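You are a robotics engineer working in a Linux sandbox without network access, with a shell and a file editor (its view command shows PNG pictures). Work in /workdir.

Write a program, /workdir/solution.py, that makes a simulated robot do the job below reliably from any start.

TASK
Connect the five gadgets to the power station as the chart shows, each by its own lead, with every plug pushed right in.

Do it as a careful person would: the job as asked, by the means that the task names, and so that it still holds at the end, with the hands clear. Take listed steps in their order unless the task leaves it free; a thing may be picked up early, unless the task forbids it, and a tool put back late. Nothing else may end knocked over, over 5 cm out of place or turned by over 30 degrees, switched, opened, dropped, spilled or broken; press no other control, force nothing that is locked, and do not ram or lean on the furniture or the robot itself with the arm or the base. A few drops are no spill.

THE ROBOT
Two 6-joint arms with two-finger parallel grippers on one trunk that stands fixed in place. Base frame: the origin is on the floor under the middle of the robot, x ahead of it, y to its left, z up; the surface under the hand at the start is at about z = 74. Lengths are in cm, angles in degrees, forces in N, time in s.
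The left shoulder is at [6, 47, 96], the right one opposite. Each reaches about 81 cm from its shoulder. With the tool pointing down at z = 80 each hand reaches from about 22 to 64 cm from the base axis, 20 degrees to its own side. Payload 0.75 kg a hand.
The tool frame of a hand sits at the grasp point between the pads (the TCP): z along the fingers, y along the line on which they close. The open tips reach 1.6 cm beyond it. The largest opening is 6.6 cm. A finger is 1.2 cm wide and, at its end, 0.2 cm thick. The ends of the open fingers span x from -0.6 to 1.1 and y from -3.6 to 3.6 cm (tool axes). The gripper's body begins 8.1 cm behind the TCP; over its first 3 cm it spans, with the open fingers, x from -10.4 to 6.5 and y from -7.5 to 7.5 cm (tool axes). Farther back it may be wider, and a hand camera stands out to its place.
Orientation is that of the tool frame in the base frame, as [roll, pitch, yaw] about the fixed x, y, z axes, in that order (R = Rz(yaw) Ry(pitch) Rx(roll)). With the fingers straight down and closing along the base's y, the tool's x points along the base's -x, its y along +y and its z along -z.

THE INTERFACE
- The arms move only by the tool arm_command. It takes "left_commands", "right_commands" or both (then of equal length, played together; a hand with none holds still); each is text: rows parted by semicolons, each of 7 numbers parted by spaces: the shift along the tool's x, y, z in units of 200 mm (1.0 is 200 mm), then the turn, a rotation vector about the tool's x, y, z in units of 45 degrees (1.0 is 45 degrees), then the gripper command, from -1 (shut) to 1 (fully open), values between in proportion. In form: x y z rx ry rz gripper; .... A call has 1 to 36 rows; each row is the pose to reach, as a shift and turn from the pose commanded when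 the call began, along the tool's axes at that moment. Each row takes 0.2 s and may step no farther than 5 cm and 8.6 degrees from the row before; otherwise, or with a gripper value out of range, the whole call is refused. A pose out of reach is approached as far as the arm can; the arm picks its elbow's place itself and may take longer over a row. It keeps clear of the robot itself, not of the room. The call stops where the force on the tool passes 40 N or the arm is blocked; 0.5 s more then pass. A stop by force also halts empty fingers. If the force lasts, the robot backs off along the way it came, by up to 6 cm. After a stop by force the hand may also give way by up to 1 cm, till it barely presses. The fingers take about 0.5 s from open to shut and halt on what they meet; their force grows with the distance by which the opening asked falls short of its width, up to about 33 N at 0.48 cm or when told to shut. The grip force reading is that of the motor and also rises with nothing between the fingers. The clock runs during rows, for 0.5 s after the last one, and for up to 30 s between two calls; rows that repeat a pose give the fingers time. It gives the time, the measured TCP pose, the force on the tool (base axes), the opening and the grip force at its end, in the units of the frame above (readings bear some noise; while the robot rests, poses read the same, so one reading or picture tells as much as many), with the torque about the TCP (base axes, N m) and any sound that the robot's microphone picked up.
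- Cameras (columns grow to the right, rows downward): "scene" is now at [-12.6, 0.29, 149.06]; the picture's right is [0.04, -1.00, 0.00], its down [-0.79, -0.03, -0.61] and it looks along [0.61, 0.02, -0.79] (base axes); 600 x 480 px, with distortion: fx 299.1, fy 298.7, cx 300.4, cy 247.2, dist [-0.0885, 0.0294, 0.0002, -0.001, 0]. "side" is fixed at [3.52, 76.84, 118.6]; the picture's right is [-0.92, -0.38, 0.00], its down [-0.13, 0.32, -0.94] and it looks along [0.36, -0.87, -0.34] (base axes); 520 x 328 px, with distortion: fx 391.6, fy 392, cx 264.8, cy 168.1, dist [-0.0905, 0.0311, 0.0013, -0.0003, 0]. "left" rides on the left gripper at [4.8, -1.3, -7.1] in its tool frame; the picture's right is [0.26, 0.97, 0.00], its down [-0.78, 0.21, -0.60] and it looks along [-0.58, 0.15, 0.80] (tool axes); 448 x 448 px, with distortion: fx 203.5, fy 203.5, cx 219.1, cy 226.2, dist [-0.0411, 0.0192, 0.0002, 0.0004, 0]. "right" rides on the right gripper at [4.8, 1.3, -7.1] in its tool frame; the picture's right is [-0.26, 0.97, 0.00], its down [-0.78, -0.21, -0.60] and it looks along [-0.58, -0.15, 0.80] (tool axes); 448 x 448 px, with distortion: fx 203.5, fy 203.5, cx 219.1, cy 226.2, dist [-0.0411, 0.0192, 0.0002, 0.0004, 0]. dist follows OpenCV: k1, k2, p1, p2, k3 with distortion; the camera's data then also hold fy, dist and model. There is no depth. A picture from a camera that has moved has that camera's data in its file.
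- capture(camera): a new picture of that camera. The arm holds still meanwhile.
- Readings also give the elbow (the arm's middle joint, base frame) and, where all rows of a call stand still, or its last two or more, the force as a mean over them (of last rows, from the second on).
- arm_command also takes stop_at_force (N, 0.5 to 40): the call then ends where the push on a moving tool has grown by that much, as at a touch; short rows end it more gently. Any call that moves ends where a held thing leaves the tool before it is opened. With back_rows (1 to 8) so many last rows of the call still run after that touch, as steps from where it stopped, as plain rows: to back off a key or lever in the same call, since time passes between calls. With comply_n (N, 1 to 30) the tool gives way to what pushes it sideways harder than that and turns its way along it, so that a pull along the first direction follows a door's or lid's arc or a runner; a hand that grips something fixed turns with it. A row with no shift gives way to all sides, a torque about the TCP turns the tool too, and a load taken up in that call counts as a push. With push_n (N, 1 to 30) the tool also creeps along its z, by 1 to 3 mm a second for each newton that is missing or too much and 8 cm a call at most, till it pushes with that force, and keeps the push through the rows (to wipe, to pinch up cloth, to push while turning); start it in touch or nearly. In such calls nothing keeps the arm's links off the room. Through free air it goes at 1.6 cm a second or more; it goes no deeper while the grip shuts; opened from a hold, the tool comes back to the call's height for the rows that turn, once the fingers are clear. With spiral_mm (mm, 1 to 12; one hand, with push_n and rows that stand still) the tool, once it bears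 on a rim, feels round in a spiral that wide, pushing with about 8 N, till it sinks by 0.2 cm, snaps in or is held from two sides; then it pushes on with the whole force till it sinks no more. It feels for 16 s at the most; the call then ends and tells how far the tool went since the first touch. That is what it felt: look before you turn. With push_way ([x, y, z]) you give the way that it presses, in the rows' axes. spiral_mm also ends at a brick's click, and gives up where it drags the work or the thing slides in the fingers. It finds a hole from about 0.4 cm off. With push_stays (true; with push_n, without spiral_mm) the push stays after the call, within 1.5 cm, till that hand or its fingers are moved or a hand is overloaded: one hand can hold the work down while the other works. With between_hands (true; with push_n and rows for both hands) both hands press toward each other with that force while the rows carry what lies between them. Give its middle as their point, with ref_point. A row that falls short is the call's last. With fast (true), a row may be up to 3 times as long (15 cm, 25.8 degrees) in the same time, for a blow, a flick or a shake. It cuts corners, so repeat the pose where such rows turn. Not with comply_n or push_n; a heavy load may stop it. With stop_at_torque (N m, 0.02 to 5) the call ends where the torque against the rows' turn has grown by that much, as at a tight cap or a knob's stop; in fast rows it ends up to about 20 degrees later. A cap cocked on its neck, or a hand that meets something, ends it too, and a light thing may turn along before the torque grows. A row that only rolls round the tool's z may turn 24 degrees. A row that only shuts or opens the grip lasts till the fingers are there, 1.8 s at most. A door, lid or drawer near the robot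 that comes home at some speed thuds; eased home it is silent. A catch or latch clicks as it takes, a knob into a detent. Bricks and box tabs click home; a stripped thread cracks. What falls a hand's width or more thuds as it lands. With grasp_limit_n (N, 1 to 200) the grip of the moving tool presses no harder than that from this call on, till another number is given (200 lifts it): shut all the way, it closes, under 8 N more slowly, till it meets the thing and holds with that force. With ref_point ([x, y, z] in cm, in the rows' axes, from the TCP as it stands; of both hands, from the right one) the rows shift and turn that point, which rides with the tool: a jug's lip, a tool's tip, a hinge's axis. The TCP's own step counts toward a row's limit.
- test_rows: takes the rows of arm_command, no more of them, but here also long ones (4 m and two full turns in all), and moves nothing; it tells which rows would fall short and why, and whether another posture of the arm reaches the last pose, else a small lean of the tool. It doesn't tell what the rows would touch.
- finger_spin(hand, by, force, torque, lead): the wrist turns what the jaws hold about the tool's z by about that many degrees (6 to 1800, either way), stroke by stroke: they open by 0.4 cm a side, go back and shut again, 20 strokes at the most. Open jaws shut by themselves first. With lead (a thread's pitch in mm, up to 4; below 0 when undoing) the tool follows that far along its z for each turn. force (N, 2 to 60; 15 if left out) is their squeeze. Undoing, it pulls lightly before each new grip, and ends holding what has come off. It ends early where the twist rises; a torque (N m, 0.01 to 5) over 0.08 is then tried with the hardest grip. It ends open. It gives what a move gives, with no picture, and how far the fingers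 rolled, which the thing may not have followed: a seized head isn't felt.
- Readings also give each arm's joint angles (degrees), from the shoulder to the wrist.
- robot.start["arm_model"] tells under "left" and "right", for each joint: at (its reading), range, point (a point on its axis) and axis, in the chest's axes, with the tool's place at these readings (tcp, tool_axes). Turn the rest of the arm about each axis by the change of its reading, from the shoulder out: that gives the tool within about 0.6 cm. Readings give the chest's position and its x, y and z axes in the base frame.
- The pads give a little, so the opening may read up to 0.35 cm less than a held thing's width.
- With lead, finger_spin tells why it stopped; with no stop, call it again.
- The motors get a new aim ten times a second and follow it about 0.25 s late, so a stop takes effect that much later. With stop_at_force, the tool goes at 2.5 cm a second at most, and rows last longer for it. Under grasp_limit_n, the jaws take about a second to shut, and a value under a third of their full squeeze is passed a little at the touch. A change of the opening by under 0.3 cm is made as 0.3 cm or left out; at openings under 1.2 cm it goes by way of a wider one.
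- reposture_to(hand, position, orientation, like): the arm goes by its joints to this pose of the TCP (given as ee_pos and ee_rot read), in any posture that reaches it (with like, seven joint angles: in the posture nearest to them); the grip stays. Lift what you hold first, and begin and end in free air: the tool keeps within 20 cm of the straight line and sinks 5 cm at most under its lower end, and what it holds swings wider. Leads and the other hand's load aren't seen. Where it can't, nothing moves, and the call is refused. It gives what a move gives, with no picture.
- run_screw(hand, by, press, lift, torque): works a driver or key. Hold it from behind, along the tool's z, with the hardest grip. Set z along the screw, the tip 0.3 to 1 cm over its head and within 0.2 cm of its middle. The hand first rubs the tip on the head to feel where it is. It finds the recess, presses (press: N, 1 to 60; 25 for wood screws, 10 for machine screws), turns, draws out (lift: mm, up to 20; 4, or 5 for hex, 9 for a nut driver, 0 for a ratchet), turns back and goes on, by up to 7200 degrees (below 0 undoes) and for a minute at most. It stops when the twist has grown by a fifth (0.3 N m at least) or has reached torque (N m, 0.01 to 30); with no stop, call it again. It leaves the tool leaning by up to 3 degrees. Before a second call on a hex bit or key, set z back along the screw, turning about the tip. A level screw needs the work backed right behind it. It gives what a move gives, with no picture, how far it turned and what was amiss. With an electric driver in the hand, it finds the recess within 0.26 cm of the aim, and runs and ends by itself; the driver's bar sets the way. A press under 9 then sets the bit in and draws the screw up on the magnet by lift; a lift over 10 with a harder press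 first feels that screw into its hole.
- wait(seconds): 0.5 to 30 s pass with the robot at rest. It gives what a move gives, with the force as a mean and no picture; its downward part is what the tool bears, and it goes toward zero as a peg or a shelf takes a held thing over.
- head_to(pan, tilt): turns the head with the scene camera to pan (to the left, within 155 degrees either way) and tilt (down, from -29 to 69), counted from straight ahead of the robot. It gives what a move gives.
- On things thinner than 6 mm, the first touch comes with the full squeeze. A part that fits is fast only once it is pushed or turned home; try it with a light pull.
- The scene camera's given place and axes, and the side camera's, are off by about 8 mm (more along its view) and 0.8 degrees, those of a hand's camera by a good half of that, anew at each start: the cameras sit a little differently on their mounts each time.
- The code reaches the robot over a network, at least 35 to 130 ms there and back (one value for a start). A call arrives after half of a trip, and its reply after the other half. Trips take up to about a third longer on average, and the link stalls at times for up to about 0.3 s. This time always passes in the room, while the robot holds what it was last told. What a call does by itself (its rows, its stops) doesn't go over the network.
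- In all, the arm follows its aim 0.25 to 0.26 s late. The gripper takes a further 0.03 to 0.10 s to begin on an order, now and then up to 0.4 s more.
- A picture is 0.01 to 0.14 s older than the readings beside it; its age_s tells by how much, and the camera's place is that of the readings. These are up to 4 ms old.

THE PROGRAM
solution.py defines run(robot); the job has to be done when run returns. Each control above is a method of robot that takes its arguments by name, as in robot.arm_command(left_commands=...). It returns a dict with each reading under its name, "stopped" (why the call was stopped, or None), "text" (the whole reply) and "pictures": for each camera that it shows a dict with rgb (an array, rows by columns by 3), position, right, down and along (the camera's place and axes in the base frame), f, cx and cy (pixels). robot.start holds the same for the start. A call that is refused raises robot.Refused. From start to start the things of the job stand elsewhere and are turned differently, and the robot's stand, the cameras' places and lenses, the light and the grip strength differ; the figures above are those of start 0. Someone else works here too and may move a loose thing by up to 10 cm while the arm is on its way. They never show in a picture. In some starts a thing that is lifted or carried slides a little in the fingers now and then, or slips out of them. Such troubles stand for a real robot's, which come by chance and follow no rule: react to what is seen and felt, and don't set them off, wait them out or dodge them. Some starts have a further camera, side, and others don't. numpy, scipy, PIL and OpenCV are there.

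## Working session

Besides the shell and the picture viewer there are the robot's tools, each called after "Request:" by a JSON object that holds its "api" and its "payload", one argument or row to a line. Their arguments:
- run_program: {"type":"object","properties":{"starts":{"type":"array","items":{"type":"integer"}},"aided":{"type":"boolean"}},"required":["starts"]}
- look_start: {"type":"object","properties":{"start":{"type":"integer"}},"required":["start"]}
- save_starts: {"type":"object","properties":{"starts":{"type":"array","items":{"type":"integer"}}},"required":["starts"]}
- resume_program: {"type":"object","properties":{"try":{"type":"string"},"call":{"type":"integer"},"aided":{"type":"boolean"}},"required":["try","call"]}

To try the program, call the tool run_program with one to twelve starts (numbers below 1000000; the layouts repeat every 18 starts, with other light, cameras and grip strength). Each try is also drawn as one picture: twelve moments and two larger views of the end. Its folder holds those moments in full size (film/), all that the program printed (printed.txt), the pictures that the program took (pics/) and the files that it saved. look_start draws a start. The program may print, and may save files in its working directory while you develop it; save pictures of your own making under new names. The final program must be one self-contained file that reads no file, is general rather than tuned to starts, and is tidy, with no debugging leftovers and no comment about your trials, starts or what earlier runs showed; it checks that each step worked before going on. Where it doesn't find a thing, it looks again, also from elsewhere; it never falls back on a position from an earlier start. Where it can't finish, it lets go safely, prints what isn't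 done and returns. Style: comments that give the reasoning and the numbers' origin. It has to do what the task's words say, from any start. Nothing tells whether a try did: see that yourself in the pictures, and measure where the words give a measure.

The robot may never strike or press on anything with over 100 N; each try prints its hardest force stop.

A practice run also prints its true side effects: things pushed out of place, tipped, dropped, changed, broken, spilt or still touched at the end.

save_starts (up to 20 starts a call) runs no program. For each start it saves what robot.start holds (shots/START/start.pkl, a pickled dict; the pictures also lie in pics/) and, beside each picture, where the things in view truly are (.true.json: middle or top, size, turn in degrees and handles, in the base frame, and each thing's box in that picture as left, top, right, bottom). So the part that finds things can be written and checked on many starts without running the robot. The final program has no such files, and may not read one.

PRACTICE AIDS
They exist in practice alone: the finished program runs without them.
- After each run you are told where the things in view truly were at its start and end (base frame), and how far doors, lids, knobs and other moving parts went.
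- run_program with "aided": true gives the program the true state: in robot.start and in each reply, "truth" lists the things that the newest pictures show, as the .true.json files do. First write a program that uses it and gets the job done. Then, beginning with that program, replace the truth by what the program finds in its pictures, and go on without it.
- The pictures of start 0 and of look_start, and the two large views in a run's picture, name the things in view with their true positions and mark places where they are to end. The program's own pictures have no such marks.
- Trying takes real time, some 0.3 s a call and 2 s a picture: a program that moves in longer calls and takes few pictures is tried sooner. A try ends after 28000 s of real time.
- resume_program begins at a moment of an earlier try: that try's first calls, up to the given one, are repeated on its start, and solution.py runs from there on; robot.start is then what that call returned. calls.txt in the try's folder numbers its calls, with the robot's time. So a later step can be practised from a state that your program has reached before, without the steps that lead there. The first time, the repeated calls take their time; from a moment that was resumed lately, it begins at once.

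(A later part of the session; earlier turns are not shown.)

View /workdir/tmp/b2.png

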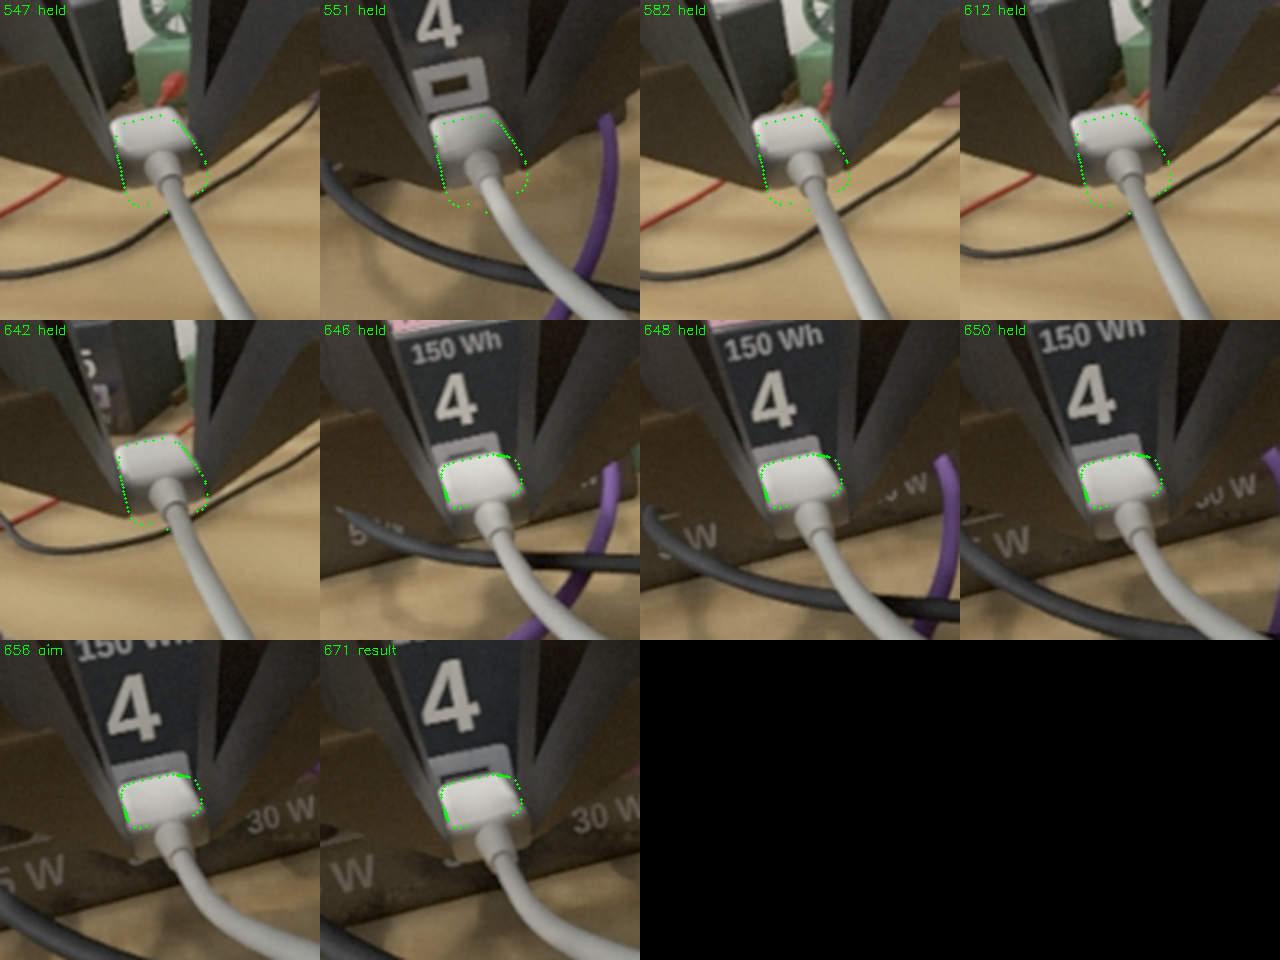

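```bash
cd /workdir && wc -l src/* && cat build.py && cat src/a_geom.py src/b_things.py src/c_view.py
```

```text
   99 src/a_geom.py
  216 src/b_things.py
  140 src/c_view.py
  271 src/d_arm.py
  190 src/e_plugs.py
   52 src/f2_chart.py
  150 src/f_plug.py
  169 src/g_job.py
   72 src/h_find.py
  167 src/i_grip.py
  172 src/j_insert.py
  157 src/k_plan.py
   14 src/l_run.py
 1869 total
import glob,sys,re
src=''.join(open(f).read() for f in sorted(glob.glob('/workdir/src/[a-y]*_*.py'),key=lambda f:f.replace('_',' ')))
open('/workdir/sol.py','w').write(src)
def strip(src):
    out=[l for l in src.split('\n') if not l.rstrip().endswith('#D') and not re.match(r'\s*self\.(job\.)?note\(',l)]
    s='\n'.join(out)
    s=re.sub(r'\n{4,}','\n\n\n',s); s=re.sub(r'\n{3,}(?=    )','\n\n',s)
    return s
open('/workdir/final.py','w').write(strip(src))
if len(sys.argv)>1:
    if sys.argv[1]=='final': open('/workdir/solution.py','w').write(strip(src))
    else: open('/workdir/solution.py','w').write(src+''.join(open('/workdir/hooks/'+n+'.py').read() for n in sys.argv[1:]))
"""Connects five gadgets to the power station as the chart shows.

Lengths are in cm, forces in N and angles in degrees, except in rotation vectors.
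Unless said otherwise, places are in the frame of the board that carries everything:
origin in the middle of its top, x away from the robot, y to the left, z up.
"""
import contextlib
import itertools

import cv2
import numpy as np
from scipy.optimize import least_squares, linear_sum_assignment
from scipy.spatial.transform import Rotation

X, Y, Z = AXES = np.eye(3)


class Setback(Exception):
    """A step did not work; it can be tried again after a fresh look."""


# ------------------------------------------------------------------ geometry

def unit(v):
    v = np.asarray(v, float)
    return v / np.maximum(np.linalg.norm(v, axis=-1, keepdims=True), 1e-9)


def norm(v):
    return float(np.linalg.norm(v))


def turn(vector):
    return Rotation.from_rotvec(vector).as_matrix()


def about(axis, degrees):
    return turn(axis * np.radians(degrees))


def pose(axes=AXES, place=(0, 0, 0)):
    T = np.eye(4)
    T[:3, :3], T[:3, 3] = axes, place
    return T


def at(x, y, z):
    return pose(AXES, (x, y, z))


def inv(T):
    return pose(T[:3, :3].T, -T[:3, :3].T @ T[:3, 3])


def apply(T, points):
    return np.asarray(points, float) @ T[:3, :3].T + T[:3, 3]


def moved(T, step):
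    """T shifted by step[:3] and turned about its own origin by step[3:]."""
    return pose(turn(step[3:]) @ T[:3, :3], T[:3, 3] + step[:3])


def by(x, y, z):
    """A step that only shifts."""
    return np.array([x, y, z, 0, 0, 0.0])


def step_to(A, B):
    """The step that moves pose A to pose B."""
    return np.r_[B[:3, 3] - A[:3, 3], Rotation.from_matrix(B[:3, :3] @ A[:3, :3].T).as_rotvec()]


def squared_up(axes):
    u, _, v = np.linalg.svd(np.asarray(axes, float))
    return u @ v


def heading(T):
    return float(np.degrees(np.arctan2(T[1, 0], T[0, 0])))


def hand_axes(tilt, yaw=0.0):
    """Fingers down, closing across the heading yaw, their tips tilted towards it."""
    return about(Z, yaw) @ about(Y, -tilt) @ np.diag([-1.0, 1.0, -1.0])


def spread(shift, degrees, lever=(0, 0, 0), axes=AXES):
    """Covariance of a step, from deviations along and about the given axes.

    lever leads from the point about which the thing may turn to its origin.
    """
    sigma = np.r_[np.broadcast_to(shift, 3), np.radians(np.broadcast_to(degrees, 3))]
    A = np.eye(6)
    A[:3, 3:] = np.cross(AXES, lever).T
    A = A @ np.kron(np.eye(2), axes) * np.maximum(sigma, 1e-4)
    return A @ A.T


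# ---------------------------------------------------------------- the things
# All sizes were measured on the kit, by fitting its edges in many pictures at once.

# An edge is sought as a step in a weighted sum of log R, G, B that is larger inside the
# thing than around it. Weights that sum to about zero are blind to shadows.
LIGHT = np.ones(3) / 3
CONTRAST = {
    'blue': (-.7, 0, .7), 'orange': (.9, 0, -.7), 'green': (-1, 1, 0), 'pink': (.4, -1.1, .7),
    'grey': (-.9, 0, .7), 'dark': (-.6, -.2, .2), 'wood': (1, 0, -1), 'glass': (-.6, .1, .6),
    'yellow': (.5, .5, -1), 'black': (-.9, 0, .5), 'purple': (0, -.8, .8),
    'red': (.7, -.9, 0), 'white': (-.3, 0, .9)}

BOARD_HALF = (20.0, 37.0)
BOARD_THICKNESS = 0.9
TABLE_Z = 74.0              # in the base frame, from the robot's description

# The housings stand in cradles that are open to the front: x and y of the middle of the
# front face, (depth, width, height), edge radius, colour, and the plug that they take.
HOUSINGS = {
    'station': (7.95, 3.0, (11.0, 21.0, 8.45), 0.49, 'dark', 'wide'),
    'speaker': (13.35, 30.55, (5.5, 9.0, 7.52), 0.75, 'blue', 'flat'),
    'clock': (14.35, 20.05, (4.5, 7.78, 7.52), 0.63, 'orange', 'flat'),
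    'fan': (12.85, -12.95, (6.0, 6.63, 4.58), 0.69, 'green', 'barrel'),
    'night light': (12.25, -22.45, (6.6, 6.66, 4.69), 0.61, 'pink', 'barrel'),
    'battery': (8.85, -31.95, (10.0, 6.86, 4.08), 0.72, 'grey', 'flat')}
TOPS = {'fan': 10.2, 'night light': 9.2}    # with the head and the dome on them
PORT_PITCH, PORT_Z, SOCKET_Z = 3.8, 3.2, 2.2

LEADS = ('red', 'yellow', 'black', 'white', 'purple')
CORD_LENGTH = 37.5
# A plug's frame: origin in the middle of its body, x towards its nose, y across its width.
BODY_LENGTH, SLEEVE_LENGTH, SLEEVE_RADII = 2.6, 0.9, (0.32, 0.24)
# kind: body (width, height, edge radius), nose (length, width, height, edge radius),
# and the opening that the gripper reads when it holds the body.
PLUGS = {
    'wide': ((1.7, 0.9, 0.3), (0.9, 1.2, 0.45, 0.03), 1.59),
    'flat': ((1.3, 0.8, 0.25), (0.7, 0.83, 0.26, 0.12), 1.19),
    'barrel': ((1.2, 1.2, 0.45), (1.0, 0.55, 0.55, 0.27), 1.08)}

# One finger in the tool frame, y counted outward from its pad; triangulated from the hand's
# camera at several openings. First its outline as (from, to, inward, samples), then two
# convex hulls that cover it.
FINGER_EDGES = (((0.55, 0.22, 1.28), (1.32, 1.56, -2.2), (-1, -0.3, -0.3), 12),
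                ((0.19, 0.17, 1.57), (-0.32, 0.15, 1.56), (0, 1, -1), 3),
                ((-0.66, 0.15, 1.28), (-2.41, 0.56, -4.85), (0, 1, 0), 16))
FINGER_HULLS = (
    np.array([[0.48, 0.15, 1.6], [-0.58, 0.05, 1.6], [0.48, 0, 1.6], [-2.5, 0.55, -5.2],
              [1.55, 1.9, -3.2], [1.9, 0.6, -5.2]]),
    np.array([[1.55, 1.9, -3.2], [1.7, 2.8, -3.6], [1.9, 3.4, -4.3], [2.0, 3.6, -5.2],
              [2.2, 4.6, -8.0], [1.9, 0.5, -5.2], [-2.5, 0.5, -5.2], [-2.5, 0.9, -8.1],
              [1.9, 0.8, -8.1]]))
# The face of the gripper's body that is nearest the fingers, from the robot's description.
PALM = np.array(list(itertools.product(np.linspace(-10.4, 6.5, 7), np.linspace(-7.5, 7.5, 7), [-8.1])))
FINGERTIP = np.array([0, 0, 1.6])
# The corners with which an upright and a tilted finger meet the board, found by touching it.
TOES = np.array([[0, 0, 1.6], [0.9, 0, 1.3]])
WRIST = np.array([0, 0, -20.0])
TRUNK_SHADOW = 22           # the trunk hides the table from the head up to this x in the base frame
FULL_OPENING = 6.6


def line(a, b, inward, contrast, count):
    """Samples of an edge, one a row: point, direction, inward direction, contrast."""
    a, b = np.asarray(a, float), np.asarray(b, float)
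    rest = np.r_[unit(b - a), inward, contrast]
    return np.c_[np.linspace(a, b, count), np.tile(rest, (count, 1))]


def rectangle(middle, u, v, contrast, count):
    """The edges of a flat rectangle with half sides u and v, short of its corners."""
    return np.vstack([line(middle + s * a - 0.6 * b, middle + s * a + 0.6 * b, -s * unit(a),
                           contrast, count) for a, b in ((u, v), (v, u)) for s in (1, -1)])


def outline(middle, size, radius, eye, contrast, spacing=0.45, most=7):
    """The silhouette of a box with rounded edges, as seen from eye."""
    core = np.maximum(np.asarray(size) / 2 - radius, 1e-3)
    edges = []
    for k, sa, sb in itertools.product(range(3), (1, -1), (1, -1)):
        a, b = (k + 1) % 3, (k + 2) % 3
        p = middle + sa * core[a] * AXES[a] + sb * core[b] * AXES[b]
        out = unit((p - eye)[a] * AXES[b] - (p - eye)[b] * AXES[a])
        if out[a] * sa * out[b] * sb >= 0:
            out = out * np.sign(out[a] * sa + out[b] * sb)
            reach = 0.85 * core[k] * AXES[k]
            count = int(np.clip(2 * core[k] / spacing, 2, most))
            edges.append(line(p + radius * out - reach, p + radius * out + reach, -out,
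                              contrast, count))
    return np.vstack(edges)


def corner_arcs(size, radius, eye, contrast, count=16):
    """The parts of that silhouette that run round the box's corners."""
    first = unit(np.cross(eye, X + 0.01 * Y))
    out = np.array([about(unit(eye), 360 * (k + 0.5) / count) @ first for k in range(count)])
    points = np.sign(out) * (np.asarray(size) / 2 - radius) + radius * out
    return np.c_[points, np.cross(unit(eye), out), -out, np.tile(contrast, (count, 1))]


def placed(edges, T):
    R = T[:3, :3].T
    return np.c_[apply(T, edges[:, :3]), edges[:, 3:6] @ R, edges[:, 6:9] @ R, edges[:, 9:]]


def crossings(eye, points, middle, size):
    """Whether each ray from eye through a point meets a box, and if so before the point."""
    ray = points - eye
    ray = np.where(np.abs(ray) < 1e-6, 1e-6, ray)
    a, b = (middle - size / 2 - eye) / ray, (middle + size / 2 - eye) / ray
    enter, leave = np.minimum(a, b).max(1), np.maximum(a, b).min(1)
    meets = (enter < leave) & (enter > 0)
    return meets, meets & (enter < 0.97)


class Housing:
    """The station or a gadget. Its frame has its origin at the foot of its front face."""

    def __init__(self, name):
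        x, y, size, self.radius, self.colour, self.kind = HOUSINGS[name]
        self.name, self.pose, self.size = name, at(x, y, 0), np.array(size)
        self.middle, self.top = self.size * (0.5, 0, 0.5), TOPS.get(name, size[2])

    def mouth(self, port=3):
        """A socket's place. Port 1 is the leftmost; a gadget's one socket is in the middle."""
        return np.array([0, (3 - port) * PORT_PITCH, PORT_Z if self.kind == 'wide' else SOCKET_Z])

    def edges(self, eye):
        edges = [outline(self.middle, self.size, self.radius, eye, CONTRAST[self.colour],
                         most=14 if self.kind == 'wide' else 7)]
        if self.name == 'clock':        # its display
            edges.append(rectangle(5.4 * Z, 3.156 * Y, 1.532 * Z, CONTRAST['glass'], 5))
        if norm(eye) > 50:              # from so far, a socket is no more than a pixel or two
            return np.vstack(edges)
        if self.kind == 'wide':         # each port is a dark hole in a light frame
            for port in range(1, 6):
                edges += [rectangle(self.mouth(port), 1.305 * Y, 0.853 * Z, 0.7 * LIGHT, 4),
                          rectangle(self.mouth(port), 0.655 * Y, 0.26 * Z, -0.7 * LIGHT, 3)]
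        elif self.kind == 'flat':
            edges.append(rectangle(self.mouth(), 0.433 * Y, 0.153 * Z, -0.7 * LIGHT, 3))
        else:
            rim = np.array([about(X, a) @ Y for a in range(0, 360, 30)])
            edges.append(np.c_[self.mouth() + 0.282 * rim, np.cross(rim, X), -rim,
                               np.tile(-0.7 * LIGHT, (len(rim), 1))])
        return np.vstack(edges)


class Kit:
    """The board with the housings on it."""

    def __init__(self):
        self.housings = [Housing(name) for name in HOUSINGS]
        self.station, *self.gadgets = self.housings

    def hides(self, eye, points, margin=-0.45):
        """Which points lie behind a housing, or with a margin above zero, near its outline."""
        hidden = np.zeros(len(points), bool)
        for housing in self.housings:
            local = inv(housing.pose)
            hidden |= crossings(apply(local, eye), apply(local, points), housing.middle,
                                housing.size + 2 * margin)[1 if margin < 0 else 0]
        return hidden

    def edges(self, eye):
        (dx, dy), wood = BOARD_HALF, CONTRAST['wood']
        edges = [line((-18, s * dy, 0), (12, s * dy, 0), -s * Y, wood, 12) for s in (1, -1)]
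        edges.append(line((-dx, -35, 0), (-dx, 35, 0), X, wood, 20))
        edges += [placed(h.edges(apply(inv(h.pose), eye)), h.pose) for h in self.housings]
        edges = np.vstack(edges)
        return edges[~self.hides(eye, edges[:, :3])]

    def clear_of(self, tool, opening):
        """Whether a hand keeps 0.4 cm off every housing."""
        fingers = np.vstack(FINGER_HULLS) + opening / 2 * Y
        hand = np.vstack([PALM, fingers, fingers * (1, -1, 1)])
        for housing in self.housings:
            points = apply(inv(housing.pose) @ tool, hand)
            over = np.all(np.abs(points - housing.middle)[:, :2] < housing.size[:2] / 2 + 0.4, 1)
            if np.any(points[over, 2] < housing.top + 0.4):
                return False
        return True


def finger_edges(opening):
    edges = []
    for mirror in ((1, 1, 1), (1, -1, 1)):
        for a, b, inward, count in FINGER_EDGES:
            a, b = (a + opening / 2 * Y) * mirror, (b + opening / 2 * Y) * mirror
            edges.append(line(a, b, np.multiply(inward, mirror), -LIGHT, count))
    return np.vstack(edges)


def plug_edges(kind, colour, eye, with_nose=True):
    """A plug's silhouette: body, the cord's tapering sleeve, and the metal nose."""
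    (width, height, radius), nose, _ = PLUGS[kind]
    size, contrast = np.array([BODY_LENGTH, width, height]), CONTRAST[colour]
    body = np.vstack([outline(np.zeros(3), size, radius, eye, contrast, spacing=0.2, most=9),
                      corner_arcs(size, radius, eye, contrast)])
    root, end = -BODY_LENGTH / 2 * X, -(BODY_LENGTH / 2 + SLEEVE_LENGTH) * X
    sleeve_box = (root + end) / 2, np.array([SLEEVE_LENGTH, 0.66, 0.66])
    body = body[~crossings(eye, body[:, :3], *sleeve_box)[0]]
    side = unit(np.cross(X, eye))
    rest = [line(root - 0.1 * X + s * SLEEVE_RADII[0] * side, end + s * SLEEVE_RADII[1] * side,
                 -s * side, contrast, 5) for s in (1, -1)]
    middle = (BODY_LENGTH + nose[0]) / 2 * X
    if colour == 'white':       # it makes no edge against its nose
        body = body[~crossings(eye, body[:, :3], middle, np.add(nose[:3], 0.1))[0]]
    if with_nose:
        rest.append(outline(middle, nose[:3], nose[3], eye, CONTRAST['grey'], spacing=0.2))
    rest = np.vstack(rest)
    return np.vstack([body, rest[~crossings(eye, rest[:, :3], np.zeros(3), size + 0.06)[0]]])


def box_corners(middle, size):
    return middle + np.array(list(itertools.product((-0.5, 0.5), repeat=3))) * size


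# ------------------------------------------------------------------ pictures

def sample(image, uv):
    """The image's values at any array of pixel places."""
    uv = np.asarray(uv, np.float32)
    count = uv.size // 2
    table = np.zeros((-(-count // 1024) * 1024, 2), np.float32)
    table[:count] = uv.reshape(-1, 2)
    out = cv2.remap(image, table.reshape(-1, 1024, 2), None, cv2.INTER_LINEAR,
                    borderMode=cv2.BORDER_REPLICATE)
    return out.reshape((-1,) + image.shape[2:])[:count].reshape(uv.shape[:-1] + image.shape[2:])


def camera_pose(picture):
    axes = np.array([picture['right'], picture['down'], picture['along']]).T
    return pose(squared_up(axes), picture['position'])


class Fit:
    """A pose found in a picture, its covariance, and how many edge samples agree with it."""

    def __init__(self, found, cov, agreeing, visible):
        self.pose, self.cov, self.agreeing, self.visible = found, cov, agreeing, visible
        self.share = agreeing / max(visible, 1)


class View:
    """A picture, its camera's pose, and a mask of what the hand hides in it."""

    def __init__(self, picture):
        self.rgb = np.asarray(picture['rgb'])[:, :, :3]
        self.focal = np.array([picture['f'], picture.get('fy', picture['f'])])
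        self.centre = np.array([picture['cx'], picture['cy']])
        self.distortion = np.array(picture.get('dist', np.zeros(5)), float)
        self.given = self.camera = camera_pose(picture)
        # The offset of 20 grey levels keeps the grain of dark parts from making edges.
        self.log = np.log(cv2.GaussianBlur(self.rgb.astype(np.float32), (0, 0), 0.7) + 20)
        self.hidden = np.zeros(self.rgb.shape[:2], np.uint8)

    def project(self, points, limit=9.0):
        """Pixel places of points in the camera's frame."""
        xy = np.clip(points[..., :2] / np.maximum(points[..., 2:], 0.5), -30, 30)
        x, y = xy[..., 0], xy[..., 1]
        k1, k2, p1, p2, k3 = self.distortion
        r2 = np.minimum(x * x + y * y, limit)
        scale = 1 + r2 * (k1 + r2 * (k2 + r2 * k3))
        return np.stack([x * scale + 2 * p1 * x * y + p2 * (r2 + 2 * x * x),
                         y * scale + p1 * (r2 + 2 * y * y) + 2 * p2 * x * y],
                        -1) * self.focal + self.centre

    def pixels(self, points):
        return self.project(apply(inv(self.camera), points))

    def shows(self, uv):
        inside = np.all((uv > 3) & (uv < np.array(self.hidden.shape[::-1]) - 4), -1)
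        return inside & (sample(self.hidden, uv) == 0)

    def hide(self, hull, margin, hidden=1):
        """Masks or unmasks a convex thing, given by its corners in the camera's frame."""
        share = np.linspace(0, 1, 4)[:, None, None, None]
        points = (hull[:, None] + (hull[None] - hull[:, None]) * share).reshape(-1, 3)
        corners = cv2.convexHull(np.round(self.project(points, 1.2)).astype(np.int32))
        cv2.fillConvexPoly(self.hidden, corners, hidden)
        cv2.polylines(self.hidden, [corners], True, hidden, 2 * margin + 1)

    def lay_out(self, model, T):
        """The model's edges at pose T, with their pixel places and inward normals."""
        relative = inv(self.camera) @ T
        edges = model(inv(relative)[:3, 3])
        seen = placed(edges, relative)
        uv = self.project(seen[:, :3])
        along = unit(self.project(seen[:, :3] + 0.02 * seen[:, 3:6]) - uv)
        normal = np.c_[-along[:, 1], along[:, 0]]
        inward = self.project(seen[:, :3] + 0.02 * seen[:, 6:9]) - uv
        normal *= np.sign(np.sum(normal * inward, 1))[:, None]
        ahead = seen[:, 2] > 2
        return edges[ahead], uv[ahead], normal[ahead]

    def nearest_steps(self, uv, normal, contrast, reach):
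        """Offset and height of the best step within reach pixels along each normal."""
        offset = np.arange(-reach - 1.5, reach + 1.6, 0.5)
        strip = sample(self.log, uv[:, None] + offset[None, :, None] * normal[:, None])
        profile = np.einsum('nkc,nc->nk', strip, contrast)
        rise, offset = profile[:, 4:] - profile[:, :-4], offset[2:-2]
        k = 1 + np.argmax((rise * (1 - 0.4 * (offset / reach) ** 2))[:, 1:-1], 1)
        i = np.arange(len(k))
        k = (k + (rise[i, k + 1] > rise[i, k]) * (k < len(offset) - 2)
             - (rise[i, k - 1] > rise[i, k]) * (k > 1))
        a, b, c = rise[i, k - 1], rise[i, k], rise[i, k + 1]
        peak = (b >= a) & (b >= c)
        return offset[k] + 0.25 * (a - c) / np.minimum(a - 2 * b + c, -1e-6) * peak, b * peak

    def fit(self, model, guess, cov, reaches=(4, 3, 2), start=None):
        """Moves a model from its guessed pose onto the picture's edges (a Kalman update).

        Edges are good to about 0.3 pixels, but neighbours err alike, so each counts as 0.7.
        """
        prior = information = np.linalg.inv(cov)
        step = np.zeros(6) if start is None else step_to(guess, start)
        for reach in reaches:
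            edges, uv, normal = self.lay_out(model, moved(guess, step))
            visible = self.shows(uv) if len(uv) else np.zeros(0, bool)
            if visible.sum() < 4:
                return Fit(guess, cov, 0, 0)
            offset, height = self.nearest_steps(uv, normal, edges[:, 9:], reach)
            use = visible & (height > 0.06)
            points, normal = edges[use, :3], normal[use]
            found = uv[use] + offset[use, None] * normal

            def misses(s):
                return np.sum((self.pixels(apply(moved(guess, s), points)) - found) * normal, 1)

            for _ in range(3):
                miss = misses(step)
                J = np.array([(misses(step + 1e-4 * d) - miss) / 1e-4 for d in np.eye(6)]).T
                weight = (np.minimum(height[use] / 0.2, 1) / 0.7) ** 2 / (1 + (4 * miss / reach) ** 2)
                information = prior + J.T @ (J * weight[:, None])
                step = step - np.linalg.solve(information, J.T @ (weight * miss) + prior @ step)
        agreeing = int(np.sum(np.abs(misses(step)) < 0.8))
        return Fit(moved(guess, step), np.linalg.inv(information), agreeing, int(visible.sum()))

    def search(self, model, guess, cov, tries=4000, keep=4, reaches=(8, 6, 4, 3, 2)):
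        """Like fit, for a guess that may be far off: it starts from the best of many poses."""
        edges, uv, normal = self.lay_out(model, guess)
        if len(edges) < 4:
            return Fit(guess, cov, 0, 0)
        steps = np.random.default_rng(0).multivariate_normal(np.zeros(6), cov, tries)
        smooth, scores = cv2.GaussianBlur(self.log, (0, 0), 1.5), []
        arms = edges[:, :3] @ guess[:3, :3].T
        for part in np.array_split(steps, max(tries // 500, 1)):
            points = arms @ turn(part[:, 3:]).transpose(0, 2, 1) + part[:, None, :3]
            uv = self.pixels(points + guess[:3, 3])
            rise = np.sum((sample(smooth, uv + 3 * normal) - sample(smooth, uv - 3 * normal))
                          * edges[:, 9:], -1)
            scores.append(np.sum(np.clip(rise, -0.1, 0.3) * self.shows(uv), 1))
        best = steps[np.argsort(-np.concatenate(scores))[:keep]]
        fits = [self.fit(model, guess, cov, reaches, moved(guess, s)) for s in best]
        return max(fits, key=lambda f: f.agreeing)
```

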